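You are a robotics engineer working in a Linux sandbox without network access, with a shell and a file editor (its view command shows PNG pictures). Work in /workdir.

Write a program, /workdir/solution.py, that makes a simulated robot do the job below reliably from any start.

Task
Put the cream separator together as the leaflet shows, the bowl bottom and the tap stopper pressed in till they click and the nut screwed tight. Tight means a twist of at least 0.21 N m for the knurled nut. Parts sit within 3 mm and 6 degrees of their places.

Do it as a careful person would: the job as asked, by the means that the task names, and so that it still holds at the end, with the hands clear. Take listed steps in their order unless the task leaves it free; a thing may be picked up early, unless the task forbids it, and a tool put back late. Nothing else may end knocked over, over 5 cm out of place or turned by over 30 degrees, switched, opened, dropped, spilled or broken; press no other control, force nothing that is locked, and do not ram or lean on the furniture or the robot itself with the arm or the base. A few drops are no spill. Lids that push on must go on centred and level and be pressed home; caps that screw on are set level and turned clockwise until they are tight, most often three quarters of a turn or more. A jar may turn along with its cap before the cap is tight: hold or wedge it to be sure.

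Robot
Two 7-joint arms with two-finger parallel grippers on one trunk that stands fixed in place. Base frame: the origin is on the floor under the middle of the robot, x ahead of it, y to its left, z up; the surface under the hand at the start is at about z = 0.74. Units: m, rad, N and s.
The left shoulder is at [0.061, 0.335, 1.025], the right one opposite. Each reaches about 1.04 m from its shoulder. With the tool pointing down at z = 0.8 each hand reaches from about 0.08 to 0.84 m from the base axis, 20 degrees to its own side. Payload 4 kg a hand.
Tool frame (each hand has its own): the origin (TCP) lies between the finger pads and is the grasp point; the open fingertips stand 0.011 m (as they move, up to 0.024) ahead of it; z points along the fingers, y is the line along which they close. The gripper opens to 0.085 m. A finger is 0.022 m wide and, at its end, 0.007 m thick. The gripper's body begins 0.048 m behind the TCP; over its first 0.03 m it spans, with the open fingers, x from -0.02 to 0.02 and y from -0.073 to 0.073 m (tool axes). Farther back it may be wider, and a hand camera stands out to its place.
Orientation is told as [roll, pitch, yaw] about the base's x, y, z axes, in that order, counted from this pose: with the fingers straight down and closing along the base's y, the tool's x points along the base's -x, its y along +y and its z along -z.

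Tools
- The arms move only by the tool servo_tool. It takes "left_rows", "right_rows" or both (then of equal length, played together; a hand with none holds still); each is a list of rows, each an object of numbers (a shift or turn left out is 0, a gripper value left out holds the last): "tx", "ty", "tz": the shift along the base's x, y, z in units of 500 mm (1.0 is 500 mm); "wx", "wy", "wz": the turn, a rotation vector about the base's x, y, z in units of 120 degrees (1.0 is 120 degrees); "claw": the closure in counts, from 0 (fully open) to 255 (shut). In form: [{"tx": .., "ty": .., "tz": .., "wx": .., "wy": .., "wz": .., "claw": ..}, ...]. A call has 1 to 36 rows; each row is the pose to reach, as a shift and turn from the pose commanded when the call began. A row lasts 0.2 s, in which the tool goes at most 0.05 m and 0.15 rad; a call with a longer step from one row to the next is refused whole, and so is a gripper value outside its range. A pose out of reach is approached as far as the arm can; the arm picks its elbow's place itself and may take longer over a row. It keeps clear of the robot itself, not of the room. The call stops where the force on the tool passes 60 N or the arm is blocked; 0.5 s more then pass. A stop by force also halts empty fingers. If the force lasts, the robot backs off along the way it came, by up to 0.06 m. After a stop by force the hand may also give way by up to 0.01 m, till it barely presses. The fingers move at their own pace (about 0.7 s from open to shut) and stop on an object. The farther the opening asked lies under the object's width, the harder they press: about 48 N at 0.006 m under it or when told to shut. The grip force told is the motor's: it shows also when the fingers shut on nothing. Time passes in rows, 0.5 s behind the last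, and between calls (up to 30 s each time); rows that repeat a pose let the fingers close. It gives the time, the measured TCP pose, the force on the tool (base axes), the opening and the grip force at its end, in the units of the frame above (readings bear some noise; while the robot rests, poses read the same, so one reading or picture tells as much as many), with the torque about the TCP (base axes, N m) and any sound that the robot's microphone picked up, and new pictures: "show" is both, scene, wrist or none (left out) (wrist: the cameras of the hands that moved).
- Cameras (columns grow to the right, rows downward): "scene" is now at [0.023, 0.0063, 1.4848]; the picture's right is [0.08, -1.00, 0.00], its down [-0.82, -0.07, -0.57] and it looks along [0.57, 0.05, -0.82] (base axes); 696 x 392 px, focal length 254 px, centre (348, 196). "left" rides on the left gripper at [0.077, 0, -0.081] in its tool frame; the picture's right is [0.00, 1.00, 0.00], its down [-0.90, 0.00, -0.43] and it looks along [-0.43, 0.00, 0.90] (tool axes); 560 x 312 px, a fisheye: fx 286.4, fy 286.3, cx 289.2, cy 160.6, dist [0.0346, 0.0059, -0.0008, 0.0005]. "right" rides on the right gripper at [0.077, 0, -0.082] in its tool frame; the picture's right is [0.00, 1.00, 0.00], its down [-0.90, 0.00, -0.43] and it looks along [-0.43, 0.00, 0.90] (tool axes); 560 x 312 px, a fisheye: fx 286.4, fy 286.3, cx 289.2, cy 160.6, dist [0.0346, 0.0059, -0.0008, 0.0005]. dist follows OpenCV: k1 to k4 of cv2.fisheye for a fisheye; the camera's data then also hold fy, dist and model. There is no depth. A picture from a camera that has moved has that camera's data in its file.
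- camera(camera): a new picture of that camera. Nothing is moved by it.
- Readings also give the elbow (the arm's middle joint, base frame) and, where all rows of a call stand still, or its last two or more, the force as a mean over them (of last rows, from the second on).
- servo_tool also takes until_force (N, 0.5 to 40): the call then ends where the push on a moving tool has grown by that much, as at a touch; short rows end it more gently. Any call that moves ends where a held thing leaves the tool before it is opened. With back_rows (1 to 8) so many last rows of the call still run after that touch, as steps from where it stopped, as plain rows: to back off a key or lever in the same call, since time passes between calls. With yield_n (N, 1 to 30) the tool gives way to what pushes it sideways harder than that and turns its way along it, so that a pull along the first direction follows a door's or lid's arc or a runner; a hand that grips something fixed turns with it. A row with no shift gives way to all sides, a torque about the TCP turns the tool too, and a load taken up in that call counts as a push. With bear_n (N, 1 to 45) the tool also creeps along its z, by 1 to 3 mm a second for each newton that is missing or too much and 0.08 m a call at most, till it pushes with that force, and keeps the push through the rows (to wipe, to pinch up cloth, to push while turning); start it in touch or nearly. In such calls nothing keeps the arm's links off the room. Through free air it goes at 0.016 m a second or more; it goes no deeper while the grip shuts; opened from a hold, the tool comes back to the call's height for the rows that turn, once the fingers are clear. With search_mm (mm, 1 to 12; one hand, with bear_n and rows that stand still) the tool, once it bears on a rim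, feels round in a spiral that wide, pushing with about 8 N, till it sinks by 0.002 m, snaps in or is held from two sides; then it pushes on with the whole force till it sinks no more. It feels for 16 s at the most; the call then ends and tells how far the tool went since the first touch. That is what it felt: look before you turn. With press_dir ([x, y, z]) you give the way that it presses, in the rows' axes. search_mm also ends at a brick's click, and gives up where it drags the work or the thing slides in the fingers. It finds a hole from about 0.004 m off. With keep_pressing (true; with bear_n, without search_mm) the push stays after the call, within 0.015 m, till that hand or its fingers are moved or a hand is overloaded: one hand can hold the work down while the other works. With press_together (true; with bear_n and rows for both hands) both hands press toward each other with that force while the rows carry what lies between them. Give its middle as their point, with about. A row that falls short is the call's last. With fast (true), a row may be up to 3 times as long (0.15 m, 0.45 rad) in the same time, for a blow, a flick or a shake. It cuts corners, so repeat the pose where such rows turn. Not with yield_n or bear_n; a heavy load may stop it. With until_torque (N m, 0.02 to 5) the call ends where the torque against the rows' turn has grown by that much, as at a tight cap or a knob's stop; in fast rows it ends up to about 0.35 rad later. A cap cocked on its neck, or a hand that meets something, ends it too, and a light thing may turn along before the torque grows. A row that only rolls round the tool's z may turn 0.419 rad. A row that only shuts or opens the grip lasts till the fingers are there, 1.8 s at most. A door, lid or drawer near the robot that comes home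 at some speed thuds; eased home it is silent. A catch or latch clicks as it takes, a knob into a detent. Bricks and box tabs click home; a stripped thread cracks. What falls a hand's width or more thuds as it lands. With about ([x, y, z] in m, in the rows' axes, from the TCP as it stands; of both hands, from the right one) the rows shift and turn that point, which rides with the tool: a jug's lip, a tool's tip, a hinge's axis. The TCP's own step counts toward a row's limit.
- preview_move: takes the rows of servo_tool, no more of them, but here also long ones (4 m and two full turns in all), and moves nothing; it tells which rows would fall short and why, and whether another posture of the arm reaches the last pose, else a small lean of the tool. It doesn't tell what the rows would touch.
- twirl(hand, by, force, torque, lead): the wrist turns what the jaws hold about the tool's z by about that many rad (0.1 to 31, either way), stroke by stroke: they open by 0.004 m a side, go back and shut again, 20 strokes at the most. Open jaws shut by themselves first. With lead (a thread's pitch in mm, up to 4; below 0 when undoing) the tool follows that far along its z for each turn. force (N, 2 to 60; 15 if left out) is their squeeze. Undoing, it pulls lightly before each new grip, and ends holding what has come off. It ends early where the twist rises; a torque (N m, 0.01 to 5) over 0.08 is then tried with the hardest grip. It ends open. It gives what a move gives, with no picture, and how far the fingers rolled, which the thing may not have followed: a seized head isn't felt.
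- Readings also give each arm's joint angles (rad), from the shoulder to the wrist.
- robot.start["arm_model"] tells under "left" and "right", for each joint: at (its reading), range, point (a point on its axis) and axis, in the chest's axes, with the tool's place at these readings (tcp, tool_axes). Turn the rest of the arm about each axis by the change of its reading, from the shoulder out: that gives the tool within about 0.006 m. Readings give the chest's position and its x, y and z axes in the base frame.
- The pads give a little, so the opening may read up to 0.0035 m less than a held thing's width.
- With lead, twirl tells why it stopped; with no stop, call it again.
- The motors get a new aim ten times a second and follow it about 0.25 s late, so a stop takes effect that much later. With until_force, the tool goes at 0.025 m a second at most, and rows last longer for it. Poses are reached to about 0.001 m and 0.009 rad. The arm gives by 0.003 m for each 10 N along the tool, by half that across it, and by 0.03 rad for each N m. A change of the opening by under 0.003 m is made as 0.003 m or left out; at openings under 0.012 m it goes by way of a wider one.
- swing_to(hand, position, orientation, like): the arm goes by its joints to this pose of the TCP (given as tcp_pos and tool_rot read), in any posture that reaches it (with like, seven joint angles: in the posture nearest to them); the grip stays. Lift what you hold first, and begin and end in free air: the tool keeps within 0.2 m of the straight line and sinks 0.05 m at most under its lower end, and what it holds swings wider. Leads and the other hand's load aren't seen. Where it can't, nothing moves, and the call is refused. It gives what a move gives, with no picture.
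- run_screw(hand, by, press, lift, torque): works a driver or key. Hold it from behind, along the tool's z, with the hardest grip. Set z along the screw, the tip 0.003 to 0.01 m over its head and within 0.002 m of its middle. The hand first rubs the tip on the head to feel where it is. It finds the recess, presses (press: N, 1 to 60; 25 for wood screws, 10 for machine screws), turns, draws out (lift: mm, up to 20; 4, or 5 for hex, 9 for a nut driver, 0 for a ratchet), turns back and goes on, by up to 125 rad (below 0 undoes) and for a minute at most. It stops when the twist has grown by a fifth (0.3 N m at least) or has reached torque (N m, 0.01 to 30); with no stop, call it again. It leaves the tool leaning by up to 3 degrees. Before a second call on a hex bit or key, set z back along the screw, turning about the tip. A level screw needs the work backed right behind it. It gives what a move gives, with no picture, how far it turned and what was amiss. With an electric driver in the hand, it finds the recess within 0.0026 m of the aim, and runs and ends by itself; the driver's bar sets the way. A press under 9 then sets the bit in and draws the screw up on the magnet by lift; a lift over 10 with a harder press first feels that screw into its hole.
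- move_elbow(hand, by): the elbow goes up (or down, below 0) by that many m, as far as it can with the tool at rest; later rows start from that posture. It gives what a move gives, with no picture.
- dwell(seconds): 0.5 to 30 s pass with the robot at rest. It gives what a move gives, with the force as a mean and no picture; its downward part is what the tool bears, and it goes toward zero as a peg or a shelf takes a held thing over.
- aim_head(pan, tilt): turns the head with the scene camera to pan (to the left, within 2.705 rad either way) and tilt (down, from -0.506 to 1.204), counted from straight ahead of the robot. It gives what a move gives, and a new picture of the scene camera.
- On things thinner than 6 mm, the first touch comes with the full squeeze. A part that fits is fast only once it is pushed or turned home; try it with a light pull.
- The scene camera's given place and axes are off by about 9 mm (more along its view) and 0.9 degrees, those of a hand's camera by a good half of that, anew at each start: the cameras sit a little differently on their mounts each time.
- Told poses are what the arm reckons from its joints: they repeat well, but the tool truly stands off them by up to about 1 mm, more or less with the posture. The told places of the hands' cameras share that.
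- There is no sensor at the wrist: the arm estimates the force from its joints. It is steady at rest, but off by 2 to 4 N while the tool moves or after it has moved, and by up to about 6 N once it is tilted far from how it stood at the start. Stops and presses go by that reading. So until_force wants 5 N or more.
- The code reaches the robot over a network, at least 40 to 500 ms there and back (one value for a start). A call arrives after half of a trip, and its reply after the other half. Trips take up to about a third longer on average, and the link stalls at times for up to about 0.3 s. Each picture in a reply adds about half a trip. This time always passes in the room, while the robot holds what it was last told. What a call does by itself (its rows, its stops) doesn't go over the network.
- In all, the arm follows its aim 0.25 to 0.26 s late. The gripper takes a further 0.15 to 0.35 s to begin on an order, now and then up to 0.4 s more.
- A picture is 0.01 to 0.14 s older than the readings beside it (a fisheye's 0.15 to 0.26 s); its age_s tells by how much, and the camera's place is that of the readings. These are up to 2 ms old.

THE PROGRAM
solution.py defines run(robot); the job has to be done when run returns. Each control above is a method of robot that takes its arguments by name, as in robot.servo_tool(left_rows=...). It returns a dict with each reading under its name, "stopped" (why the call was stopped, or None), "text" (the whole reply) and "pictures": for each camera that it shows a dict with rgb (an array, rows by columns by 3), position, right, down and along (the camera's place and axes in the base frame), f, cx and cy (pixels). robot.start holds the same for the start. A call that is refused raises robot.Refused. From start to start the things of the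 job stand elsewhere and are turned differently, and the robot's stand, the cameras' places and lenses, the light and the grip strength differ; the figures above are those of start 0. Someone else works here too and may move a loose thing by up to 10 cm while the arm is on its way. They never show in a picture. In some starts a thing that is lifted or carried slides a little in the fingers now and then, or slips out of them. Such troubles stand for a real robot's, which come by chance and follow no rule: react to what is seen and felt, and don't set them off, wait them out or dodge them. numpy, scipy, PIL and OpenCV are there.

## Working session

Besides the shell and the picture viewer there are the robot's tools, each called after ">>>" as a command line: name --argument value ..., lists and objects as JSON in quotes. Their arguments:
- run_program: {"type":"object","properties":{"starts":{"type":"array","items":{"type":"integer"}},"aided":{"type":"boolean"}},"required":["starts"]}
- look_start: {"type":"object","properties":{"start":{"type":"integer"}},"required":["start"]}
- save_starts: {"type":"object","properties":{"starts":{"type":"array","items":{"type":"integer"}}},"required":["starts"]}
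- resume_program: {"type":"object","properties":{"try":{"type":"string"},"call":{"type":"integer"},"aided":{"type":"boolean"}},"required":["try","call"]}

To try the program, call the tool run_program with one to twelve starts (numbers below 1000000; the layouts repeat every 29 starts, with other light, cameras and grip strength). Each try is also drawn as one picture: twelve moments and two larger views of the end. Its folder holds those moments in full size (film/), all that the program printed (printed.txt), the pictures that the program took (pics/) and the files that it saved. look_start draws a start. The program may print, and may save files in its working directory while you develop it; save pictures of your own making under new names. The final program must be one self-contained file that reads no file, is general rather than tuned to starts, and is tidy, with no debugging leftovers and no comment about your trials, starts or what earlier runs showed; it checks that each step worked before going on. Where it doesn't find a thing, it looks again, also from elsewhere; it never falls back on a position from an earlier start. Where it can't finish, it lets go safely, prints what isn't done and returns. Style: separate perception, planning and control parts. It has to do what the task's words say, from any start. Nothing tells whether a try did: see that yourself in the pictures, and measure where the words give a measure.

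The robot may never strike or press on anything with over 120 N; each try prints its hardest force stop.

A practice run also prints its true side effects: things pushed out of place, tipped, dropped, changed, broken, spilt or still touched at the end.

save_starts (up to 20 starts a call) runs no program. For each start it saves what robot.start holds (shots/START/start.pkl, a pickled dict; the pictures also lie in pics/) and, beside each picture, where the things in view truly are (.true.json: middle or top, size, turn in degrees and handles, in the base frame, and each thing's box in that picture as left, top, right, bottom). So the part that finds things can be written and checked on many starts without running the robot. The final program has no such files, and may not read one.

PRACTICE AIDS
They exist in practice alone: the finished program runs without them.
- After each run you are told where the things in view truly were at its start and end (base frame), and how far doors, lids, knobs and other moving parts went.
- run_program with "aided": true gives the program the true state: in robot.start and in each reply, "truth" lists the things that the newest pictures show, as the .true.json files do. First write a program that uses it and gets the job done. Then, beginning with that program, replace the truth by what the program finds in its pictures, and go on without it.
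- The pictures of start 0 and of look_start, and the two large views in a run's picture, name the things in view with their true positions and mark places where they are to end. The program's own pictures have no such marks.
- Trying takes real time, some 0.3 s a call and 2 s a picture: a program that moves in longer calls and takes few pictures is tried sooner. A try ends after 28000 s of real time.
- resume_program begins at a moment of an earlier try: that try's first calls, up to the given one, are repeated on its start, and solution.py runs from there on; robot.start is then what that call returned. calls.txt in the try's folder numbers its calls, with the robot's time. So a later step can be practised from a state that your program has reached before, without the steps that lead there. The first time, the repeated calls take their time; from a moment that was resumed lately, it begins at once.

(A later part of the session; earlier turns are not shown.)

```bash
cd /workdir; cat src/g_control.py; sed -n 1,330p src/h_job.py
```

```text
# ======================================================================================
# Control
# ======================================================================================

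class Rig:
    """The robot, its latest readings and its two arms."""

    def __init__(self, robot):
        self.robot = robot
        self.readings = dict(robot.start)
        self.fastened = False
        self.arms = {hand: Arm(self, hand) for hand in HANDS}

    def call(self, tool, **arguments):
        reply = getattr(self.robot, tool)(**arguments)
        self.readings.update(reply)
        self.fastened |= any(line.startswith("heard") and ("snap" in line or "click" in line)
                             for line in reply["text"].splitlines())
        return reply


class Arm:
    """One arm with its gripper and camera.

    `aim` is the pose that it was last told to hold; `offset` is what its readings lack to agree with the other arm's.
    """

    def __init__(self, rig, hand):
        self.rig, self.hand, self.offset = rig, hand, np.zeros(3)
        start = rig.readings
        chest = Pose(start["chest position"], np.array(start["chest axes"]).T)
        self.kinematics = Kinematics(start["arm_model"][hand], chest)
        self.side = 1 if hand == "left" else -1
        picture = start["pictures"][hand]
        axes = Rotation.from_matrix(np.c_[picture["right"], picture["down"], picture["along"]]).as_matrix()
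        self.mount = self.pose.inverse() @ Pose(picture["position"], axes)
        self.aim = self.pose
        self.parking = Pose((0.47, 0.5 * self.side, TABLE + 0.4), tool_axes(0, 15 * DEG))

    def read(self, name):
        return np.array(self.rig.readings[f"{self.hand}_{name}"], float)

    @property
    def pose(self):
        return Pose(self.read("tcp_pos") + self.offset,
                    Rotation.from_euler("xyz", self.read("tool_rot")).as_matrix() @ TOOL_DOWN)

    @property
    def gap(self):
        return float(self.read("finger_gap"))

    @property
    def twisted(self):
        """Whether the upper arm has wound itself far from the posture that is planned with."""
        return np.abs(self.read("joint angles")[[0, 2]]).max() > 2.1

    def play(self, poses, gap=None, **options):
        """One call of rows through the poses."""
        rows = []
        for pose in poses:
            shift, twist = (pose.p - self.aim.p) / 0.5, rotvec_of(pose.R @ self.aim.R.T) / (120 * DEG)
            rows.append(dict(zip(("tx", "ty", "tz", "wx", "wy", "wz"), map(float, (*shift, *twist)))))
            if gap is not None:
                rows[-1]["claw"] = int(np.clip(round(255 * (1 - gap / MAX_GAP)), 0, 255))
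        reply = self.rig.call("servo_tool", **{f"{self.hand}_rows": rows}, **options)
        astray = np.linalg.norm(self.pose.p - poses[-1].p) > 8 * MM or np.linalg.norm(
            rotvec_of(self.pose.R @ poses[-1].R.T)) > 0.06
        self.aim = self.pose if reply["stopped"] or astray or "bear_n" in options else poses[-1]

    def follow(self, path, gap=None, **options):
        """Goes along a path, in as many calls as it takes. Tells whether it got to the end."""
        while path:
            count = 0
            while count < min(36, len(path)) and np.linalg.norm(rotvec_of(path[count].R @ self.aim.R.T)) < 2.4:
                count += 1
            part, path = path[:count], path[count:]
            self.play(part, gap, **options)
            if self.aim is not part[-1]:
                return False
        return True

    def move(self, goal, gap=None, step=0.04, **options):
        return self.follow(glide(self.aim, goal, step), gap, **options)

    def grip(self, gap):
        self.play([self.aim], gap)

    def rest(self):
        self.play([self.aim] * 2)

    def bear(self, force, rows=3, **options):
        """Pushes straight down with a force. The arm gives twice as much along the tool as across it."""
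        way = unit(-UP - self.aim.axis * self.aim.axis[2])
        self.play([self.aim] * rows, bear_n=force, press_dir=way.tolist(), **options)

    def twirl(self, angle, torque, lead):
        """Turns what the fingers hold clockwise, stroke by stroke. Tells why it stopped, if it did."""
        reply = self.rig.call("twirl", hand=self.hand, by=angle, force=20, torque=torque, lead=lead / MM)
        self.aim = self.pose
        return reply["stopped"] or ""

    def swing_to(self, goal):
        """Goes by the joints to the goal, in the posture with the elbow up."""
        like, _ = self.kinematics.upright_posture(goal.p, goal.R)
        try:
            self.rig.call("swing_to", hand=self.hand, position=(goal.p - self.offset).tolist(), like=like.tolist(),
                          orientation=Rotation.from_matrix(goal.R @ TOOL_DOWN).as_euler("xyz").tolist())
        except self.rig.robot.Refused:
            return False
        self.aim = goal if np.linalg.norm(self.pose.p - goal.p) < 3 * MM else self.pose
        return self.aim is goal

    def look(self):
        self.rest()
        picture = self.rig.call("camera", camera=self.hand)["pictures"][self.hand]
        return View(picture, self.pose, self.mount, self.gap)


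# ======================================================================================
# The job
# ======================================================================================

NUT = "knurled nut"
CLICKING = ("bowl bottom", "tap stopper")
ON_LOOSE_PARTS = STEPS[STEPS.index("cream spout"):]
ATTEMPTS = 20
SEARCHES = 3
TOUCH = 8.0
PULL = 18.0
NUT_TORQUE = 0.35
NUT_LEAD = 1.2 * MM
SPOUT_PLAY = 2.5 * DEG
TANK_PLAY = 1.3 * MM
TALLEST_PART = 0.1


class Setback(Exception):
    """A step did not go as meant; it can be tried again."""


class Impasse(Exception):
    """The job cannot go on."""


@dataclass
class Load:
    """A part in the fingers, with its pose in the tool's frame and the plan for it."""

    arm: Arm
    plan: Transfer
    grasped: Thing
    held: Thing
    setbacks: int = 0

    @property
    def thing(self):
        return self.held.at(self.arm.pose @ self.held.pose)


def sits(thing, seat, proud=0.0):
    """Whether the thing is on the seat, or no more than so many millimetres proud of it."""
    off = (thing.pose.p - seat.pose.p) / MM
    turned = 0 if thing.shape.symmetric else wrap(thing.pose.yaw - seat.pose.yaw)
    return (thing.name == seat.name and np.hypot(*off[:2]) < 2.7 and -2.7 < off[2] < 2.7 + proud
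            and thing.pose.tilt < 5 * DEG and abs(turned) < 15 * DEG)


class Job:
    def __init__(self, robot):
        self.rig = Rig(robot)
        self.arms = self.rig.arms
        self.scene = self.active = self.load = None
        self.seats, self.shunned, self.reachable, self.surveys = [], [], [], 0
        self.stack_in_doubt, self.misseatings, self.faults = False, 0, []

    @property
    def planner(self):
        return Planner({hand: arm.kinematics for hand, arm in self.arms.items()}, self.scene.things, self.shunned)

    @property
    def seat(self):
        """The part that is due, in its place."""
        return self.seats[len(self.scene.mounted)]

    def off_axis(self, point):
        return np.linalg.norm((point - self.scene.base.pose.p)[:2])

    def setback(self, what, arm, pose):
        """A setback that later plans keep away from the tool pose for."""
        self.shunned.append((arm.hand, pose))
        return Setback(what)

    # ---------------------------------------------------------------- getting about

    def go(self, arm, goal, gap=None):
        """Takes the arm, and what it holds, to a pose by a way with room. An empty hand feels its way down."""
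        self.use(arm)
        if arm.twisted and goal is not arm.parking:
            self.park(arm)
        held = self.load and self.load.held
        path = self.planner.route(arm.hand, arm.aim, goal, max(arm.gap, gap or 0), held)
        if path is None:
            raise self.setback("no way has enough room", arm, goal)
        free = len(path)
        while not held and free and path[free - 1].p[2] < TABLE + TALLEST_PART + fingertip(0):
            free -= 1
        if arm.follow(path[:free], gap) and arm.follow(path[free:], gap, until_force=2 * TOUCH):
            return
        self.stack_in_doubt |= self.off_axis(arm.pose.p) < 0.2
        if held:
            self.check_grip()
        arm.move(arm.kinematics.eased(arm.aim, arm.aim.p[2] + STANDOFF), step=0.02)
        raise self.setback("the arm was stopped on its way", arm, goal)

    def park(self, arm):
        """Takes the arm aside and puts its elbow up again."""
        self.go(arm, arm.parking)
        arm.swing_to(arm.parking)

    def use(self, arm):
        """Only one arm is over the table at a time."""
        if self.active not in (None, arm):
            self.park(self.active)
        self.active = arm

    # ---------------------------------------------------------------- looking

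    def survey(self, arm):
        """Pictures of the arm's half of the table from high above, each time from a little elsewhere."""
        views, shift = [], (0, 0.04, -0.04)[self.surveys // 2 % 3]
        for x, y, lean in ((0.52, 0.42, 20), (0.76, 0.42, 28), (0.76, 0.12, 28), (0.52, 0.12, 20)):
            R = tool_axes(0, lean * DEG)
            eye = np.array([x - abs(shift), (y + shift) * arm.side, TABLE + 0.46])
            arm.move(Pose(eye - R @ arm.mount.p, R))
            views.append(arm.look())
        arm.move(arm.parking)
        self.surveys += 1
        return views

    def calibrate(self, arm, base):
        """Looks at the base from all around to learn where the hand's camera sits. Returns the base as seen."""
        top, views = base.pose.p + 0.096 * UP, []
        outward = heading(top - arm.kinematics.shoulder)
        above = arm.kinematics.within_reach(Pose(top + 0.25 * UP, tool_axes(outward, 10 * DEG)))
        arm.move(above)
        for side, lean, ahead in ((0, 25, 0.11), (75, 15, 0.09), (130, -15, 0.09), (0, 10, 0.07), (-75, 15, 0.09),
                                  (-130, -15, 0.09)):
            R = turn(level(outward - np.pi / 2) * 12 * DEG * (side != 0)) @ tool_axes(outward + side * DEG, lean * DEG)
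            arm.move(arm.kinematics.within_reach(Pose(top - ahead * R[:, 2], R)), MAX_GAP if side else 0.03)
            views.append(arm.look())
        arm.move(above)
        arm.move(arm.parking)
        base = base.at(base.pose)
        calibrate(arm.mount, views, [base], [stiffness((0.02, 0.02, 0.5 * MM), (0.002, 0.002, 0.1))], views[:2])
        return judge(base, views, ())

    def take_stock(self):
        """Finds the base, calibrates both cameras and arms on it, and notes where everything lies."""
        for arm in self.arms.values():
            arm.move(arm.aim.raised(max(0.0, TABLE + 0.38 - arm.aim.p[2])))
            arm.swing_to(arm.parking) or arm.move(arm.parking)
        for _ in range(3):
            views = {hand: self.survey(arm) for hand, arm in self.arms.items()}
            base = find_fixture("base", views["left"] + views["right"], np.arange(0, 360, 10) * DEG)
            print(f"  base stencil {base.score:.2f}")
            if base.score < SURE:
                continue
            left, right = (self.calibrate(self.arms[hand], base) for hand in HANDS)
            print(f"  base seen {left.score:.2f} {right.score:.2f} {(left.pose.p - right.pose.p) / MM}")
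            if min(left.score, right.score) > 0.6 * SURE and np.linalg.norm(left.pose.p - right.pose.p) < 6 * MM:
                break
        else:
            raise Impasse("the base is nowhere to be seen")
        base.pose = Pose([*(left.pose.p + right.pose.p)[:2] / 2, TABLE],
                         turn_z(heading(left.pose.R[:, 0] + right.pose.R[:, 0])))
        for arm, seen in zip(self.arms.values(), (left, right)):
            arm.offset = (base.pose.p - seen.pose.p) * (1, 1, 0)
            arm.aim = arm.aim.shifted(arm.offset)
            for view in views[arm.hand]:
                view.tool = view.tool.shifted(arm.offset)
                vars(view).pop("open_mask", None)
        self.scene, self.seats = Scene(base, views["left"] + views["right"]), seats_on(base.pose)

    def inspect(self, thing, views, count, distance=0.14, loyalty=0.7):
        """Adds pictures of the thing, from sides that the views lack, till there are so many."""
        while len(views) < count:
            choices = [(cost + (3 if views else loyalty) * (arm is not self.active), arm, pose)
                       for arm in self.arms.values()
                       for cost, pose in self.planner.viewpoints(arm.hand, arm.mount, thing, distance, views)]
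            if not choices:
                raise Setback(f"the {thing.name} is out of the cameras' reach")
            _, arm, pose = min(choices, key=lambda choice: choice[0])
            self.go(arm, pose, MAX_GAP)
            views.append(arm.look())
        return views

    def places_to_search(self, name, last_seen):
        """Takes pictures of ever wider places. Yields them, each time with a region and a kind of ground."""
        scene = self.scene
        if last_seen is not None:
            spot = Thing(name, SHAPES[name], Pose([*last_seen[:2], TABLE + 0.03]))
            views = self.inspect(spot, [], 3, 0.28)
            for thing in [thing for thing in scene.loose if np.linalg.norm((thing.centre - last_seen)[:2]) < 0.2]:
                scene.confirm(thing, views, views)
            yield views, OpenGround, scene.table & near_cells(last_seen, 0.22)
            yield views, Ledges, near_cells(last_seen, 0.16)
        views = []
        for arm in self.arms.values():
            self.go(arm, arm.parking, MAX_GAP)
            views += self.survey(arm)
        yield views, OpenGround, scene.table
        yield views, Ledges, scene.table
        for angle in np.arange(45, 360, 90) * DEG:
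            foot = scene.base.pose.p + 0.07 * level(angle)
            views = self.inspect(Thing(name, SHAPES[name], Pose(foot)), [], 2, 0.18)
            for ground in (OpenGround, Ledges):
                yield views, ground, near_cells(foot, 0.08)

    def look_for(self, name, last_seen=None):
        """Searches for a part till a close look bears it out, and returns it; or else None."""
        scene = self.scene
        if last_seen is not None and name == self.seat.name and self.off_axis(last_seen) < 0.1:
            views = self.inspect(self.seat, [], 2, 0.1)
            found = fit_seated(self.seat, views, scene.around(self.seat))
            if scene.bears_out(found, views):
                return found
        for views, ground, region in self.places_to_search(name, last_seen):
            found = scene.search(name, views, ground, region, RESTING_TILTS[name])
            if not found or found.score < PLAIN:
                found = scene.search(name, views, ground, region, all_tilts(name))
            if found and found.score > 0.7 * SURE:
                views = self.inspect(found, [], 2)
                found = fit_fallen(found, views, scene.around(found))
                if scene.bears_out(found, views):
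                    return found
        return None

    def weed_out(self):
        """Has a close look at the parts that were seen only faintly, in case one was mistaken for another."""
        for thing in [thing for thing in self.scene.loose if thing.score < PLAIN and thing.name not in BOARD_PLACES]:
            if fit_resting(thing, self.inspect(thing, [], 2), self.scene.around(thing)).score < SURE:
                self.scene.lose(thing)
                raise Setback(f"what seemed to be the {thing.name} is something else")

    def check_around(self, thing, views):
        """Brings the thing and its neighbours up to date with the last of the views."""
        for other in list(self.scene.loose):
            if np.linalg.norm(other.centre - thing.centre) < other.shape.radius + thing.shape.radius + 0.04:
                self.scene.confirm(other, views, views[-1:])
        if self.scene.missing:
            raise self.setback(f"the {self.scene.missing[0].name} is not where it was", self.active, self.active.aim)

    # ---------------------------------------------------------------- taking and putting

    def take(self, thing, aside=False):
        """Has a close look at the thing, plans its transfer to its seat or aside, grips it and lifts it."""
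        scene = self.scene
        views = self.inspect(thing, [], 1 + (thing.pose.tilt > 3 * DEG))
        self.check_around(thing, views)
        if thing.score < FAIR:
            thing.pose = fit_tipped(thing, self.inspect(thing, views, len(views) + 1), scene.around(thing)).pose
        plan = (self.planner.put_aside(thing, scene.table) if aside
                else self.planner.next_transfer(thing, self.seat.pose, scene.table))
        if not plan:
            raise self.setback(f"no grip on the {thing.name} has room", self.active, self.active.aim)
        arm, grip, way, planned = self.arms[plan.hand], plan.grip, plan.pick.way, thing.pose
        self.go(arm, plan.pick.tool.shifted(STANDOFF * way), grip.opening * MM)
        self.check_around(thing, [*views, arm.look()])
        tool = change(thing.shape, planned, thing.pose) @ plan.pick.tool
        if rows_between(tool, plan.pick.tool, 5 * MM) > 1:
            raise Setback(f"the {thing.name} lies otherwise than planned for")
        self.stack_in_doubt |= self.off_axis(thing.centre) < 0.07
        near, back = (tool.shifted(share * STANDOFF * way) for share in (0.6, 1))
        deep = tool.raised(-grip.sink * MM)
        if not arm.follow(glide(arm.aim, near) + glide(near, deep, 0.01), until_force=TOUCH + 2):
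            arm.move(back)
            raise self.setback(f"the fingers met something on the way to the {thing.name}", arm, tool)
        arm.grip(grip.closed)
        scene.loose.remove(thing)
        if not grip.holds(arm.gap):
            arm.grip(grip.opening * MM)
            arm.move(back)
            scene.missing.append(thing)
            scene.misses.append(thing)
            raise self.setback(f"the fingers did not close on the {thing.name}", arm, tool)
        grasped = thing.at(arm.pose.inverse() @ thing.pose)
        self.load = Load(arm, plan, grasped, grasped)
        if not arm.move(back, step=0.015, until_force=PULL):
            self.check_grip()
            arm.move(tool, step=0.01)
            self.leave_stuck(thing)
        self.check_load()

    def leave_stuck(self, thing):
        """Lets go of a part that does not come. On its seat it is fast then, or is the nut and wants turning on."""
        arm, way = self.load.arm, self.load.plan.pick.way
        if sits(thing, self.seat, PARTS[thing.name].proud):
            self.rig.fastened = thing.name in CLICKING or thing.name == NUT and self.screw_tight()
        self.release(self.load.thing.pose, way)
        raise self.setback(f"the {thing.name} does not come loose", arm, arm.aim)

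    def check_grip(self):
        """Makes sure that the part is still between the fingers."""
        load = self.load
        load.arm.rest()
        if not load.plan.grip.holds(load.arm.gap):
            self.scene.missing.append(load.thing)
            self.load = None
            raise Setback(f"the {load.held.name} slipped out of the fingers")

    def check_load(self):
        """Sees how the part sits in the fingers now."""
        load = self.load
        view = load.arm.look()
        if not load.plan.grip.holds(load.arm.gap):
            self.check_grip()
        found, slid = fit_held(load.grasped, view, self.scene.around(load.thing))
        if found.score > CHANCE:
            load.held, load.grasped = found, found if slid else load.grasped

    def tool_for(self, target, near):
        """The tool pose, close to a given one, with which the held part is at the target."""
        held = self.load.held
        return change(held.shape, near @ held.pose, target) @ near

    def set_aside(self):
        """Changes the plan for the held part: it goes to a free place on the table."""
        load, planner = self.load, self.planner
        places = planner.free_places(load.thing, self.scene.table)
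        stop = planner.set_down(load.arm.hand, load.thing, load.plan.grip, load.held.pose.inverse(), places)
        load.plan.place, load.plan.final = stop or load.plan.pick, False

    def put(self):
        """Brings the held part over its target, lowers it there and lets go. Returns the part."""
        load = self.load
        arm, plan = load.arm, load.plan
        target = self.seat.pose if plan.final else plan.place.part
        tool = self.tool_for(target, plan.place.tool)
        hover = max(self.planner.hover(arm.hand, load.held, target, tool), plan.place.drop + 0.012)
        self.go(arm, tool.raised(hover))
        self.check_load()
        tool = self.tool_for(target, plan.place.tool)
        arm.move(tool.raised(hover), step=0.01)
        self.lower(tool, target, hover)
        if plan.final and load.held.name == NUT:
            self.rig.fastened = self.screw_tight()
```

```bash
cd /workdir; sed -n 330,640p src/h_job.py
```

```text
            self.rig.fastened = self.screw_tight()
        return self.release(target, plan.place.way)

    def let_go(self):
        """Lowers the held part just where it is till it rests, and leaves it there. Returns the part."""
        arm = self.load.arm
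        arm.move(arm.aim.raised(TABLE - arm.aim.p[2]), step=0.01, until_force=TOUCH)
        return self.release(self.load.thing.pose, UP)

    def release(self, pose, way):
        """Eases off, opens the fingers and draws back from the part, taken to be at the pose. Returns the part."""
        load, self.load = self.load, None
        load.arm.move(load.arm.aim.raised(max(load.arm.pose.p[2] - load.arm.aim.p[2], 0)))
        load.arm.grip(load.plan.grip.opening * MM)
        self.scene.loose.append(thing := load.held.at(pose))
        load.arm.move(load.arm.aim.shifted(STANDOFF * way), step=0.015)
        return thing

    def lower(self, tool, target, hover):
        """Lowers the held part till it rests.

        If it catches on the way to its seat, it feels for the way in, unless that would drag loose parts along.
        """
        load = self.load
        arm, drop = load.arm, load.plan.place.drop
        enough = max(drop, PARTS[load.held.name].proud * MM) + 2 * MM
        for feel in (False,) if load.held.name in ON_LOOSE_PARTS else (True, False):
            arm.move(arm.aim.raised(tool.p[2] + (drop or -4 * MM) - arm.aim.p[2]), step=0.006, until_force=TOUCH)
            if not load.plan.grip.holds(arm.gap):
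                self.check_grip()
            print(f"  {load.held.name}: rests {(load.thing.pose.p[2] - target.p[2]) / MM:.1f} mm over its place")
            if load.thing.pose.p[2] - target.p[2] < enough or not load.plan.final:
                return
            self.stack_in_doubt = True
            if feel:
                arm.bear(TOUCH, search_mm=4)
        arm.move(arm.aim.raised(tool.p[2] + hover - arm.aim.p[2]), step=0.01, until_force=PULL)
        raise self.setback(f"the {load.held.name} caught on its way down", arm, tool)

    # ---------------------------------------------------------------- making fast

    def screw_tight(self):
        """Starts the nut on its thread under a light push, and turns it down. Tells whether it got tight."""
        arm = self.load.arm
        arm.bear(TOUCH)
        for _ in range(6):
            stop = arm.twirl(25, NUT_TORQUE, NUT_LEAD)
            print(f"  twirled: {(self.load.thing.pose.p[2] - self.seat.pose.p[2]) / MM:.1f} {stop[:20]}")
            if stop:
                break
        return "twist" in stop

    def press_home(self, thing):
        """Presses on top of the part with shut fingers, harder and harder, till it clicks."""
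        hand, way = self.planner.press(thing.pose.place(thing.shape.high[2] * UP))
        if not hand:
            raise Setback(f"the top of the {thing.name} is out of reach")
        arm, (over, near) = self.arms[hand], way
        self.go(arm, over)
        arm.grip(0.0)
        arm.move(near.raised(-2 * PRESS_REACH), step=0.005, until_force=TOUCH)
        for force in (20, 32, 45):
            if not self.rig.fastened:
                arm.bear(force, rows=8)
                print(f"  pressed {force}: {(arm.pose.p[2] - near.p[2] + PRESS_REACH) / MM:.1f} {self.rig.fastened}")
        if not self.rig.fastened:
            arm.move(arm.aim.raised(-0.018), step=0.002)
        arm.move(over, step=0.015)

    def turn_spout(self, spout, angle):
        """Turns a mounted spout by pushing the end of its pipe round."""
        hand, way = self.planner.turn_by_pipe(spout, angle)
        if not hand:
            raise Setback(f"the pipe of the {spout.name} is out of reach")
        arm, (over, first, *arc, away) = self.arms[hand], way
        self.go(arm, over, FORK.opening * MM)
        self.stack_in_doubt = True
        if not (arm.move(first, step=0.01, until_force=TOUCH + 2) and arm.follow(arc, until_force=TOUCH + 2)):
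            arm.move(arm.aim.shifted(over.p - first.p), step=0.015)
            raise self.setback(f"the fingers met something at the {spout.name}", arm, first)
        arm.move(away, step=0.015)

    def shift_tank(self, stopper, shift):
        """Shifts the tank, and the loose parts under it as far as they follow, by the knob of its stopper."""
        hand, way = self.planner.shift_by_knob(stopper, shift)
        if not hand:
            raise Setback(f"the knob of the {stopper.name} is out of reach")
        arm, (over, first, last, away) = self.arms[hand], way
        self.go(arm, over, KNOB.opening * MM)
        if not arm.move(first, step=0.01, until_force=TOUCH + 2):
            arm.move(over, step=0.015)
            raise self.setback(f"the fingers met something at the {stopper.name}", arm, first)
        arm.grip(KNOB.closed)
        arm.move(last, step=MM, until_force=PULL)
        arm.grip(KNOB.opening * MM)
        arm.move(away, step=0.015)

    # ---------------------------------------------------------------- checking

    def check_seat(self, thing, seat, views, proud=0.0):
        """Looks whether the part sits on the seat, if need be from more sides, and notes its pose."""
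        others = self.scene.around(thing)
        for count in (2, 4):
            found = fit_seated(seat, self.inspect(thing, views, count, 0.1), others)
            print(f"  {thing.name}: seen at {(found.pose.p - seat.pose.p) / MM} tilt {found.pose.tilt / DEG:.1f} yaw {wrap(found.pose.yaw - seat.pose.yaw) / DEG * (not thing.shape.symmetric):.1f} score {found.score:.2f}")
            if found.score > SURE and sits(found, seat, proud):
                break
        thing.pose = found.pose
        return found.score > 0.7 * SURE and sits(found, seat, proud)

    def check_top(self):
        """Makes sure that the topmost part, unless it is fast, still sits. If not, it counts as missing again."""
        scene = self.scene
        if scene.mounted and not PARTS[scene.mounted[-1].name].proud:
            if not self.check_seat(top := scene.mounted[-1], self.seats[len(scene.mounted) - 1], []):
                scene.missing.append(scene.mounted.pop())
                raise Setback(f"the {top.name} has been shifted")
        self.stack_in_doubt = False

    def mend_spouts(self):
        """Turns back the lowest mounted spout whose pipe points the wrong way. Tells whether there was one."""
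        views = []
        for spout, seat in zip(self.scene.mounted, self.seats):
            if spout.shape.symmetric:
                continue
            pipe, others = Thing(spout.name, spout.shape.pipe, spout.pose), self.scene.around(spout)
            for count in (1, len(views) + 2, len(views) + 3):
                found = fit_pipe(seat, self.inspect(pipe, views, count), others)
                needed = wrap(seat.pose.yaw - found.pose.yaw)
                print(f"  {spout.name}: seen at yaw {-needed / DEG:.1f} score {found.score:.2f}")
                if found.score > SURE and abs(needed) < SPOUT_PLAY:
                    break
            if found.score > SURE:
                spout.pose = Pose(seat.pose.p, turn_z(found.pose.yaw))
                if abs(needed) >= SPOUT_PLAY:
                    self.turn_spout(spout, np.clip(needed, -30 * DEG, 30 * DEG))
                    return True
        return False

    def mend_tank(self):
        """Once the stopper is in, brings the tank back onto the axis if it is off. Tells whether it was."""
        if len(self.scene.mounted) < len(STEPS):
            return False
        stopper, seat = self.scene.mounted[-1], self.seats[-1]
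        found = fit_upright(seat, self.inspect(stopper, [], 2, 0.1), self.scene.around(stopper))
        shift = (seat.pose.p - found.pose.p) * (1, 1, 0)
        print(f"  tank: seen at {-shift / MM} score {found.score:.2f}")
        if found.score < SURE or np.linalg.norm(shift) < TANK_PLAY:
            return False
        stopper.pose = seat.pose.shifted(-shift)
        self.shift_tank(stopper, shift)
        return True

    def true_up(self):
        """Mends what has turned or shifted while parts were put on it. Tells whether all stands true in the end."""
        for _ in range(6):
            amiss = False
            for mend in (self.mend_tank, self.mend_spouts):
                try:
                    amiss |= mend()
                except (Setback, self.rig.robot.Refused) as setback:
                    print(f"Truing the stack: {setback}.")
                    amiss = True
            if not amiss:
                return True
        return False

    # ---------------------------------------------------------------- the steps

    def next_part(self):
        """Finds what is missing, and returns the loose part of the kind that is due, nearest to its seat."""
        scene, name = self.scene, self.seat.name
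        while scene.missing:
            thing = scene.missing[-1]
            found = self.look_for(thing.name, thing.centre)
            scene.missing.remove(thing)
            scene.loose += [found] * bool(found)
        if not any(thing.name == name for thing in scene.loose):
            self.weed_out()
            if not (found := next(filter(None, (self.look_for(name) for _ in range(SEARCHES))), None)):
                raise Impasse(f"the {name} is nowhere to be seen")
            scene.loose.append(found)
        return min((thing for thing in scene.loose if thing.name == name),
                   key=lambda thing: np.linalg.norm(thing.centre - self.seat.centre))

    def gets_shut_in(self, thing):
        """Whether the stack, grown till it is the thing's turn, would leave the hand no room to take the thing."""
        if self.off_axis(thing.centre) > 0.3 or any(alike(thing, seen, 5 * MM, 10 * DEG) for seen in self.reachable):
            return False
        planner, turn_number = self.planner, STEPS.index(thing.name)
        margin = 0.012 * level(heading(thing.centre - self.scene.base.pose.p))
        planner.things = ([other for other in planner.things if other.name not in STEPS[:turn_number + 1]]
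                          + [seat.at(seat.pose.shifted(margin)) for seat in self.seats[:turn_number]])
        if planner.can_take(thing):
            self.reachable.append(thing.at(thing.pose))
            return False
        return True

    def in_the_way(self, thing):
        """A part to be put aside before the thing is mounted: one on the stack, hemming it in, or soon shut in."""
        planner, others = self.planner, [other for other in self.scene.loose if other is not thing]
        if stacked := [other for other in others if self.off_axis(other.pose.p) < 0.05]:
            return max(stacked, key=lambda other: other.pose.p[2])
        hemmed_in = not planner.can_take(thing, bound=12)
        for other in sorted(others, key=lambda other: np.linalg.norm(other.centre - thing.centre)):
            hems = (hemmed_in and np.linalg.norm(other.centre - thing.centre) < 0.25
                    and planner.can_take(thing, other, bound=12))
            if (hems or other.name != thing.name and self.gets_shut_in(other)) and planner.can_take(other, bound=12):
                return other
        return None

    def deliver(self):
        """Puts the held part on its seat and returns it; or aside, if that is the plan or it keeps going wrong."""
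        load = self.load
        if load.setbacks >= 4:
            return self.scene.lose(self.let_go())
        if load.setbacks >= 2:
            self.set_aside()
        thing = self.put()
        if load.plan.final:
            return thing
        self.shunned.append((load.arm.hand, load.plan.pick.tool))
        return self.scene.lose(thing)

    def attempt(self):
        """One try at the step that is due, from wherever the last one left off."""
        seat, views = self.seat, []
        name, proud = seat.name, PARTS[seat.name].proud
        if not self.load:
            thing = self.next_part()
            if self.stack_in_doubt and self.off_axis(thing.centre) > 0.07:
                self.check_top()
            if name == NUT and not self.rig.fastened or not sits(thing, seat, proud):
                other = self.in_the_way(thing)
                jammed = self.misseatings > 1 and self.off_axis(thing.centre) < 0.07
                self.take(other or thing, aside=bool(other) or jammed)
        if self.load:
            if not (thing := self.deliver()):
                return
            views.append(self.active.look())
        if name in CLICKING and not self.rig.fastened and self.check_seat(thing, seat, views, proud):
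            self.press_home(thing)
            views = []
            if not self.rig.fastened:
                self.take(thing)
        if proud and not self.rig.fastened:
            if not self.load:
                self.scene.lose(thing)
            raise Setback(f"the {name} is not fast")
        if not (seated := self.check_seat(thing, seat, views)) and not proud:
            self.scene.lose(thing)
            self.misseatings += 1
            raise Setback(f"the {name} does not sit right")
        self.scene.loose.remove(thing)
        self.count_as_mounted(seat, seated)

    def count_as_mounted(self, seat, seated):
        """Adds the part to the stack and trues the stack up. Notes what is amiss and cannot be mended."""
        self.scene.mounted.append(top := seat.at(seat.pose))
        self.rig.fastened, self.stack_in_doubt, self.misseatings = False, False, 0
        if not self.true_up() and seat is self.seats[-1]:
            self.faults.append("The spouts and the tank could not be seen to stand true.")
        if not seated and not self.check_seat(top, seat, []):
            self.faults.append(f"The {top.name} is fast, but could not be seen to sit right.")

    def step(self):
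        """Keeps trying till the stack is higher than it has been."""
        goal = len(self.scene.mounted) + 1
        for _ in range(ATTEMPTS):
            try:
                self.attempt()
            except (Setback, self.rig.robot.Refused) as setback:
                print(f"Step {len(self.scene.mounted) + 1}: {setback}.")
                if self.load:
                    self.load.setbacks += 1
            if len(self.scene.mounted) == goal:
                return
        raise Impasse(f"the {self.seat.name} will not go into its place")

    def finish(self):
        """Leaves what is still held, takes the hands clear, and tells what is not done."""
        if self.load:
            with suppress(Setback):
                self.set_aside()
                self.put()
        if self.load:
            self.let_go()
        if arm := self.active:
            try:
                self.go(arm, arm.parking)
            except Setback:
                arm.move(arm.kinematics.eased(arm.aim, arm.parking.p[2]), until_force=2 * TOUCH)
        undone = STEPS[len(self.scene.mounted) if self.scene else 0:]
        self.faults += [f"Not mounted: {', '.join(undone)}."] * bool(undone)
        print("\n".join(self.faults) or "The separator is assembled.")


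def run(robot):
    job = Job(robot)
    try:
        job.take_stock()
        while len(job.scene.mounted) < len(STEPS):
            job.step()
    except (Impasse, robot.Refused) as reason:
        print(f"Cannot go on: {reason}.")
    job.finish()
```

```bash
cd /workdir; cat src/d_tracking.py; sed -n 300,325p src/f_planning.py
```

```text
# ======================================================================================
# Perception: keeping track of the parts
# ======================================================================================

PLAIN = 0.62  # the score from which no better fit is looked for
FAIR = 0.48  # the score from which a part is gripped without a second look
SURE = 0.42  # the score from which a fit counts as a find
CHANCE = 0.34  # the score that a wrong fit may reach in clutter
BOARD_PLACES = {"cone disc": [(*peg, 21.5) for peg in DISC_PEGS], "necked disc": [(*NECKED_PEG, 21.5)],
                "rubber ring": [(44, -90, 20)]}
RESTING_TILTS = {  # in the order in which the parts are searched for: the most telling first
    "milk tank": (0,), "skim milk spout": (0,), "cream spout": (0,), "float chamber": (0,), "bowl hood": (0, 12),
    "milk distributor": (0, 20), "milk float": (0,), "tap stopper": (87, 78, 99), "bowl bottom": (111, 117, 105),
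    "knurled nut": (0,), "necked disc": (0,), "rubber ring": (0,), "cone disc": (0,)}


def all_tilts(name):
    return range(0, 91 if name == "rubber ring" else 181, 10 if SHAPES[name].radius > 0.045 else 15)


def alike(a, b, distance, angle):
    return a.name == b.name and np.linalg.norm(a.centre - b.centre) < distance and angle_between(
        a.pose.axis, b.pose.axis) < angle


def fit_resting(thing, views, others, spread=3 * MM):
    """Fits a part that lies somewhere: level on the table or the board, if the views allow that."""
    free = judge(fit(thing, views, stiffness(spread, 20 * spread), others=others), views, others)
    floors = TABLE + MM * np.array([0, 10, *(z for *_, z in BOARD_PLACES.get(thing.name, ()))])
    floor = floors[np.abs(floors - free.pose.p[2]).argmin()]
    if free.pose.tilt > 8 * DEG or abs(floor - free.pose.p[2]) > 4 * MM:
        return free
    flat = thing.at(Pose([*free.pose.p[:2], floor], turn_z(free.pose.yaw)))
    flat = fit(flat, views, stiffness((spread, spread, 0.2 * MM), (0.002, 0.002, 0.1)), (4, 3, 2, 2), others)
    return flat if judge(flat, views, others).score > 0.92 * free.score else free


def fit_fallen(thing, views, others):
    """Fits a part that may lie in any way: near its first estimate, or the other way up."""
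    poses = [thing.pose]
    if thing.shape.symmetric and thing.name != "rubber ring":
        poses.append(thing.pose.turned(turn(np.pi * thing.pose.R[:, 0]), thing.centre))
    starts = [pose.raised(rise * MM) for pose in poses for rise in (0, -6, 6)]
    rough = [fit(thing.at(pose), views, stiffness(6 * MM, 0.15), (12, 8, 6), others) for pose in starts]
    fits = [fit_resting(found, views, others) for found in rough]
    for found in fits:
        sunk = TABLE - found.pose.place(found.shape.hull)[:, 2].min()
        found.score -= 0.07 * max(sunk / MM - 2, 0)
    return max(fits, key=lambda found: found.score)


def fit_tipped(thing, views, others):
    """Fits a part that is where it was, but may have been tipped there."""
    fits = [fit_resting(thing, views, others)]
    for tilt, side in itertools.product((15, 30), range(0, 360, 60)):
        start = thing.at(thing.pose.turned(turn(level(side * DEG) * tilt * DEG), thing.centre))
        fits.append(fit_resting(fit(start, views, stiffness(6 * MM, 0.15), (12, 8, 6), others), views, others))
    return max(fits, key=lambda found: found.score + 0.1 * (found is fits[0]))


def fit_upright(thing, views, others):
    """Finds a part that stands upright at the height of its seat, but may be off to a side."""
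    prior = stiffness((2 * MM, 2 * MM, 0.3 * MM), (0.003, 0.003, 0.1))
    return judge(fit(thing, views, prior, (9, 6, 4, 3, 2, 2), others), views, others)


def fit_held(grasped, view, others):
    """Finds a part in the fingers: where it was grasped or, if the view says so, where it has slid to.

    A part that is gripped by its wall may also have swivelled about the grip.
    Poses are taken and given in the tool's frame. Returns the part and whether it has slid.
    """
    tool = view.tool
    expected = grasped.at(tool @ grasped.pose)
    down = -UP + tool.R[:, 1] * tool.R[2, 1]
    edge_count = edge_support(expected, [view], others)[1] + 5
    wall = expected.pose.p - grasped.pose.p[1] * tool.R[:, 1]
    swivel = 0.08 * np.r_[np.cross(expected.pose.axis, expected.centre - wall), expected.pose.axis]

    def attempt(pose, shift, pivot, reaches):
        prior = stiffness((shift, 0.5 * MM, shift), (0.03, pivot, 0.02), tool.R, tool.p - expected.centre)
        prior = np.linalg.inv(np.linalg.inv(prior) + np.outer(swivel, swivel))
        thing = fit(grasped.at(pose), [view], prior, reaches, others)
        found, total = edge_support(thing, [view], others)
        thing.score = CHANCE + (found - CHANCE * (total + 5)) / edge_count
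        return thing

    def slipped(slide, pivot):
        guess = expected.pose.turned(turn(tool.R[:, 1] * pivot * DEG), tool.p).shifted(slide * MM * down)
        thing = attempt(guess, 2 * MM, 0.08, (10, 7, 5, 3, 2, 2))
        thing.score -= min(0.004 * slide + 0.002 * abs(pivot), 0.1)
        return thing

    best = steady = attempt(expected.pose, 0.35 * MM, 0.015, (7, 5, 3, 2, 2))
    for slides, pivots in (((0, 4, 8), (0, -9, 9, -20, 20)), ((0, 7, 14, 22), (0, -30, 30, -45, 45, -60, 60))):
        rival = max((slipped(*pair) for pair in itertools.product(slides, pivots)), key=lambda thing: thing.score)
        if rival.score > max(steady.score + 0.1, best.score, CHANCE):
            best = rival
        if best.score > SURE:
            break
    best.pose = tool.inverse() @ best.pose
    return best, best is not steady


def fit_seated(thing, views, others):
    """Finds a part that was put on its seat: there, or caught somewhere above or beside it."""
    shifts = [rise * UP for rise in (0, -4, 4, 8, 12, 17)] + [6 * level(angle) + 2 * UP for angle in range(6)]
    best = None
    for shift in shifts:
        found = fit(thing.at(thing.pose.shifted(shift * MM)), views, stiffness(2 * MM, 0.05), others=others)
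        judge(found, views, others).score -= 0.05 * shift.any()
        best = found if best is None or found.score > best.score else best
    if not best.shape.symmetric and pipe_score(best, views, others) < CHANCE:
        turned = with_pipe(best, views, others)
        best = judge(turned, views, others) if pipe_score(turned, views, others) > SURE else best
    return best


def fit_pipe(spout, views, others):
    """Finds the pipe of a spout that is on its seat: where it belongs or, if not there, anywhere around."""
    others, fits = [*others, Thing(spout.name, spout.shape.body, spout.pose)], []
    for angles, doubt in ((range(-8, 9, 4), 0.0), (range(12, 349, 4), 0.1)):
        for angle in angles:
            pipe = Thing(spout.name, spout.shape.pipe, spout.pose @ Pose(R=turn_z(angle * DEG)))
            prior = stiffness(0.8 * MM, (0.01, 0.01, 0.1), pivot=pipe.pose.p - pipe.centre)
            fits.append(judge(fit(pipe, views, prior, others=others), views, others))
            fits[-1].score -= doubt
        if max(found.score for found in fits) > SURE:
            break
    return max(fits, key=lambda found: found.score)


class Scene:
    """The fixtures and the parts, as they were last seen.

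    Parts are `loose`, `mounted`, or `missing` from where they were. `misses` are where fingers closed on nothing.
    """

    def __init__(self, base, views):
        self.base, self.table = base, table_top(views)
        flat = stiffness((0.02, 0.02, MM), (0.001, 0.001, 0.1))
        board = fit(find_fixture("board", views, np.arange(0, 360, 4) * DEG), views, flat, (8, 5, 3), [base],
                    by_colour=True)
        self.board = fit(board, views, flat, (3, 2, 2), [base])
        self.board.pose = Pose([*self.board.pose.p[:2], TABLE], turn_z(self.board.pose.yaw))
        self.leaflet = find_fixture("leaflet", views, np.arange(-46, 47, 2) * DEG)
        self.loose, self.mounted, self.missing, self.misses = [], [], [], []
        for name, places in BOARD_PLACES.items():
            for place in places:
                expected = Thing(name, SHAPES[name], Pose(self.board.pose.place(np.multiply(place, MM))))
                found = fit_resting(expected, views, [base], 2 * MM)
                self.loose += [found] * (found.score > CHANCE)
        for name, tilts in RESTING_TILTS.items():
            if sum(thing.name == name for thing in self.loose) < len(BOARD_PLACES.get(name, [name])):
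                found = self.search(name, views, OpenGround, self.table, tilts)
                if found and found.score > SURE:
                    self.loose.append(fit_resting(found, views, self.around(found)))

    @property
    def things(self):
        return [self.base, self.board, self.leaflet, *self.mounted, *self.loose]

    def around(self, thing):
        """What may hide the thing. The board lies under the parts and hides none of them."""
        return [other for other in self.things if other is not thing and other is not self.board
                and np.linalg.norm(other.centre - thing.centre) < other.shape.radius + thing.shape.radius + 0.15]

    def is_new(self, thing):
        return not (any(alike(thing, other, 2.5 * MM, 10 * DEG) for other in self.things)
                    or sum(alike(thing, other, 5 * MM, 15 * DEG) for other in self.misses) > 1)

    def search(self, name, views, ground, region, tilts):
        """The likeliest pose of a part in a region, on one kind of ground, or None."""
        return search(name, views, self.things, ground(views, self.things, region), tilts, self.is_new)

    def bears_out(self, thing, views):
        """Whether the views show the thing by edges that no other thing explains."""
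        others = self.around(thing)
        fresh = judge(thing.at(thing.pose), [without_edges(view, others) for view in views], others)
        return min(thing.score, 1.25 * fresh.score) > SURE and self.is_new(thing)

    def confirm(self, thing, views, latest):
        """Brings a loose thing's pose up to date. It counts as missing if the latest views show that it has gone."""
        others = self.around(thing)
        joint = fit_resting(thing, views, others)
        for found in (joint, fit(joint, latest, stiffness(1.5 * MM, 0.02), (8, 6, 4, 3, 2, 2), others)):
            borne_out, visible = edge_support(found, latest, others)
            if borne_out > CHANCE * (visible + 5):
                thing.pose, thing.score = found.pose, joint.score
                return
        if visible > 40 * len(latest):
            self.lose(thing)

    def lose(self, thing):
        self.loose.remove(thing)
        self.missing.append(thing)

    def grasps(self, part):
        """Every hand, grip and lean for a part, with the tool's pose in the part's frame."""
        for grip in part.grips:
            for lean in sorted({sign * lean for lean in grip.leans for sign in (-1, 1)} - {-180}):
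                yield from ((hand, grip, lean, grip.tool(lean)) for hand in HANDS)

    def can_take(self, thing, *left_out, bound=7.0):
        """Whether some grip on the thing has room and is not too awkward, if some other things were gone."""
        start, obstacles = upright_frame(thing), self.obstacles(thing, *left_out)
        for hand, grip, _, held in self.grasps(PARTS[thing.name]):
            tools = [start @ spin @ held for spin in TURNS]
            if self.best_stop(hand, thing, grip, [start] * len(tools), tools, self.ease(hand, tools), obstacles, bound):
                return True
        return False

    def to_seat(self, thing, seat, bound=14.0, moved=None):
        """The best hand and grip for bringing the thing to its seat, or None if none costs under the bound."""
        part, start = PARTS[thing.name], upright_frame(thing)
        obstacles = self.obstacles(thing, moved)
        spins, azimuths = (TURNS, TURNS[:1]) if thing.shape.symmetric else (TURNS[:1], TURNS)
        picks, places = [start @ spin for spin in spins], [seat @ spin for spin in spins]
        options = []
        for (hand, grip, lean, held), azimuth in itertools.product(self.grasps(part), azimuths):
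            if abs(lean) <= part.most_lean:
                tools = [[pose @ azimuth @ held for pose in poses] for poses in (picks, places)]
```

>>> resume_program --try "033_start2055" --call 331 --aided true

```text
start 2055: the program ran to its end; ended at 654 s after 40 calls; force stops 0; side effects: none; picture: runs/036_start2055/film.png
truly, at the start (base frame, m): rubber ring middle [0.618, -0.275, 0.762], turned -88.0 degrees; milk distributor middle [0.713, -0.062, 0.775], turned -171.0 degrees; cone disc middle [0.436, -0.101, 0.77], turned -88.0 degrees; cone disc middle [0.439, -0.191, 0.77], turned -88.0 degrees; cone disc middle [0.442, -0.281, 0.77], turned -88.0 degrees; cone disc middle [0.524, -0.098, 0.77], turned -88.0 degrees; cone disc middle [0.527, -0.188, 0.77], turned -88.0 degrees; cone disc middle [0.53, -0.278, 0.77], turned -88.0 degrees; necked disc middle [0.615, -0.185, 0.776], turned -88.0 degrees; bowl hood middle [0.703, -0.183, 0.781], turned -88.0 degrees; skim milk spout middle [0.806, 0.242, 0.774], turned -149.0 degrees; cream spout middle [0.486, 0.28, 0.758], turned 26.0 degrees; float chamber middle [0.528, 0.473, 0.76], turned -24.0 degrees; milk tank middle [0.718, 0.468, 0.786], turned -83.0 degrees; milk float middle [0.786, 0.065, 0.752], turned 129.0 degrees; bowl bottom middle [0.477, -0.405, 0.762], turned -149.0 degrees
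truly, at the end (base frame, m): rubber ring middle [0.625, 0.1, 0.845], turned -11.0 degrees; milk distributor middle [0.624, 0.1, 0.871], turned -158.0 degrees; cone disc middle [0.624, 0.1, 0.863], turned -62.0 degrees; cone disc middle [0.625, 0.099, 0.871], turned 1.0 degrees; cone disc middle [0.58, -0.066, 0.758], turned 29.0 degrees; cone disc middle [0.624, 0.1, 0.859], turned -65.0 degrees; cone disc middle [0.624, 0.099, 0.867], turned -61.0 degrees; cone disc middle [0.625, 0.1, 0.875], turned -38.0 degrees; necked disc middle [0.615, -0.185, 0.776], turned -88.0 degrees; bowl hood middle [0.703, -0.183, 0.781], turned -88.0 degrees; skim milk spout middle [0.806, 0.242, 0.774], turned -149.0 degrees; cream spout middle [0.486, 0.28, 0.758], turned 26.0 degrees; float chamber middle [0.528, 0.473, 0.76], turned -24.0 degrees; milk tank middle [0.718, 0.468, 0.786], turned -83.0 degrees; milk float middle [0.786, 0.065, 0.752], turned 129.0 degrees; bowl bottom middle [0.625, 0.1, 0.877], turned -75.0 degrees
disc [577.6 -65.2 749.9] 0.0012888777215946962 0.75525176824502
spread 0 45 4.5 14
no way has enough room
disc [577.6 -65.  749.9] 0.0017534677916458028 0.7549691159772631
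spread 0 30 4.5 14
no way has enough room
disc [577.6 -64.9 749.9] 0.0033355641165130206 0.7469196764395634
spread 0 20 4 20
   near True: z789.4 tip766.7 aim789.0 g0.0 F[-0.1 -2.2  3.4] grip28.0
   spread: z789.2 tip766.5 aim789.0 g21.6 F[ 0.  -2.   3.5] grip0.0
   lifted: z818.8 tip796.1 aim819.0 g21.6 F[-0.8 -0.7  0.8] grip0.0
   shaken: z819.0 tip796.3 aim819.0 g21.6 F[-0.3  0.2  0.5] grip0.0
   in hand? 0.4086060114934134 [ 2.  -0.5 30.2] 2.431967787620164
Not mounted: cone disc, necked disc, bowl hood, knurled nut, skim milk spout, cream spout, float chamber, milk float, milk tank, tap stopper.
```

```bash
cd /workdir; ls runs/036_start2055 runs/036_start2055/pics; tail -30 runs/036_start2055/calls.txt; cat my/fv.py
```

```text
runs/036_start2055:
calls.txt
film
film.png
fits.pkl
log.txt
pics
printed.txt
solution.py
state99.pkl

runs/036_start2055/pics:
377_right.json
377_right.png
380_right.json
380_right.png
383_right.json
383_right.png
386_right.json
386_right.png
390_right.json
390_right.png
393_right.json
393_right.png
401_right.json
401_right.png
410_right.json
410_right.png
342 605.4 s servo_tool
343 605.5 s camera
344 612.0 s servo_tool
345 613.0 s servo_tool
346 613.2 s camera
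347 617.3 s servo_tool
348 618.4 s servo_tool
349 618.5 s camera
350 623.3 s servo_tool
351 624.8 s servo_tool
352 628.5 s servo_tool
353 629.3 s servo_tool
354 631.8 s servo_tool
355 632.8 s servo_tool
356 633.8 s servo_tool
357 634.0 s camera
358 635.3 s servo_tool
359 636.3 s servo_tool
360 638.2 s servo_tool
361 639.2 s servo_tool
362 640.2 s servo_tool
363 641.3 s servo_tool
364 642.3 s servo_tool
365 643.3 s servo_tool
366 643.5 s camera
367 645.4 s servo_tool
368 647.0 s servo_tool
369 648.1 s servo_tool
370 652.5 s servo_tool
371 654.4 s servo_tool
from dv import *
import json
def fits(run):
    F,M=pickle.load(open(f'/workdir/runs/{run}/fits.pkl','rb'));M={h:Pose(*M[h]) for h in M}
    I={f[1]['n']:f[1] for f in F if f[0]=='view'}
    files=sorted(glob.glob(f'/workdir/runs/{run}/pics/*.png'),key=lambda f:int(f.split('/')[-1].split('_')[0]));files=dict(zip(sorted(I),[f for f in files if not f.split('/')[-1].startswith('000')]))
    def view(n):
        i=I[n];f=files[n]
        v=View({**i['pic'],'rgb':cv2.imread(f)[...,::-1]},Pose(*i['tool']),M[i['hand']],i['gap']);v.name=str(n);v.info=i;v.hand=i['hand'];return v
    return [(f[0],f[1],Thing(f[2][0],SHAPES[f[2][0]],Pose(f[2][1],f[2][2]),f[2][3])) for f in F if f[0] not in('view','plan') and f[2]],view,I
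if __name__=='__main__':
    run=sys.argv[1];F,view,I=fits(run);ims=[]
    for a in sys.argv[3:]:
        n=int(a.rstrip('rf'));n=min(I,key=lambda k:abs(k-n-0.6));v=view(n);T=[t for k,ns,t in F if n==ns[-1]]
        if a[-1]=='f' or not T: ims.append(draw(v,T,1));continue
        t=min(T,key=lambda t:np.linalg.norm(t.centre-v.tool.p))
        ims.append(draw(v,[] if a[-1]=='r' else [t],crop=(t.centre,t.shape.radius*1.15),text=f'{n} {t.name} {t.score:.2f}',size=420))
    mont(ims,'/workdir/my/a.png',int(sys.argv[2]))
```

```bash
cd /workdir; python3 -c "
import cv2,numpy as np
a=[cv2.resize(cv2.imread(f'runs/036_start2055/pics/{n}_right.png'),None,fx=1.7,fy=1.7,interpolation=cv2.INTER_CUBIC) for n in (401,410)]
cv2.imwrite('my/a.png',np.vstack(a))"
```

```text
(no output)
```

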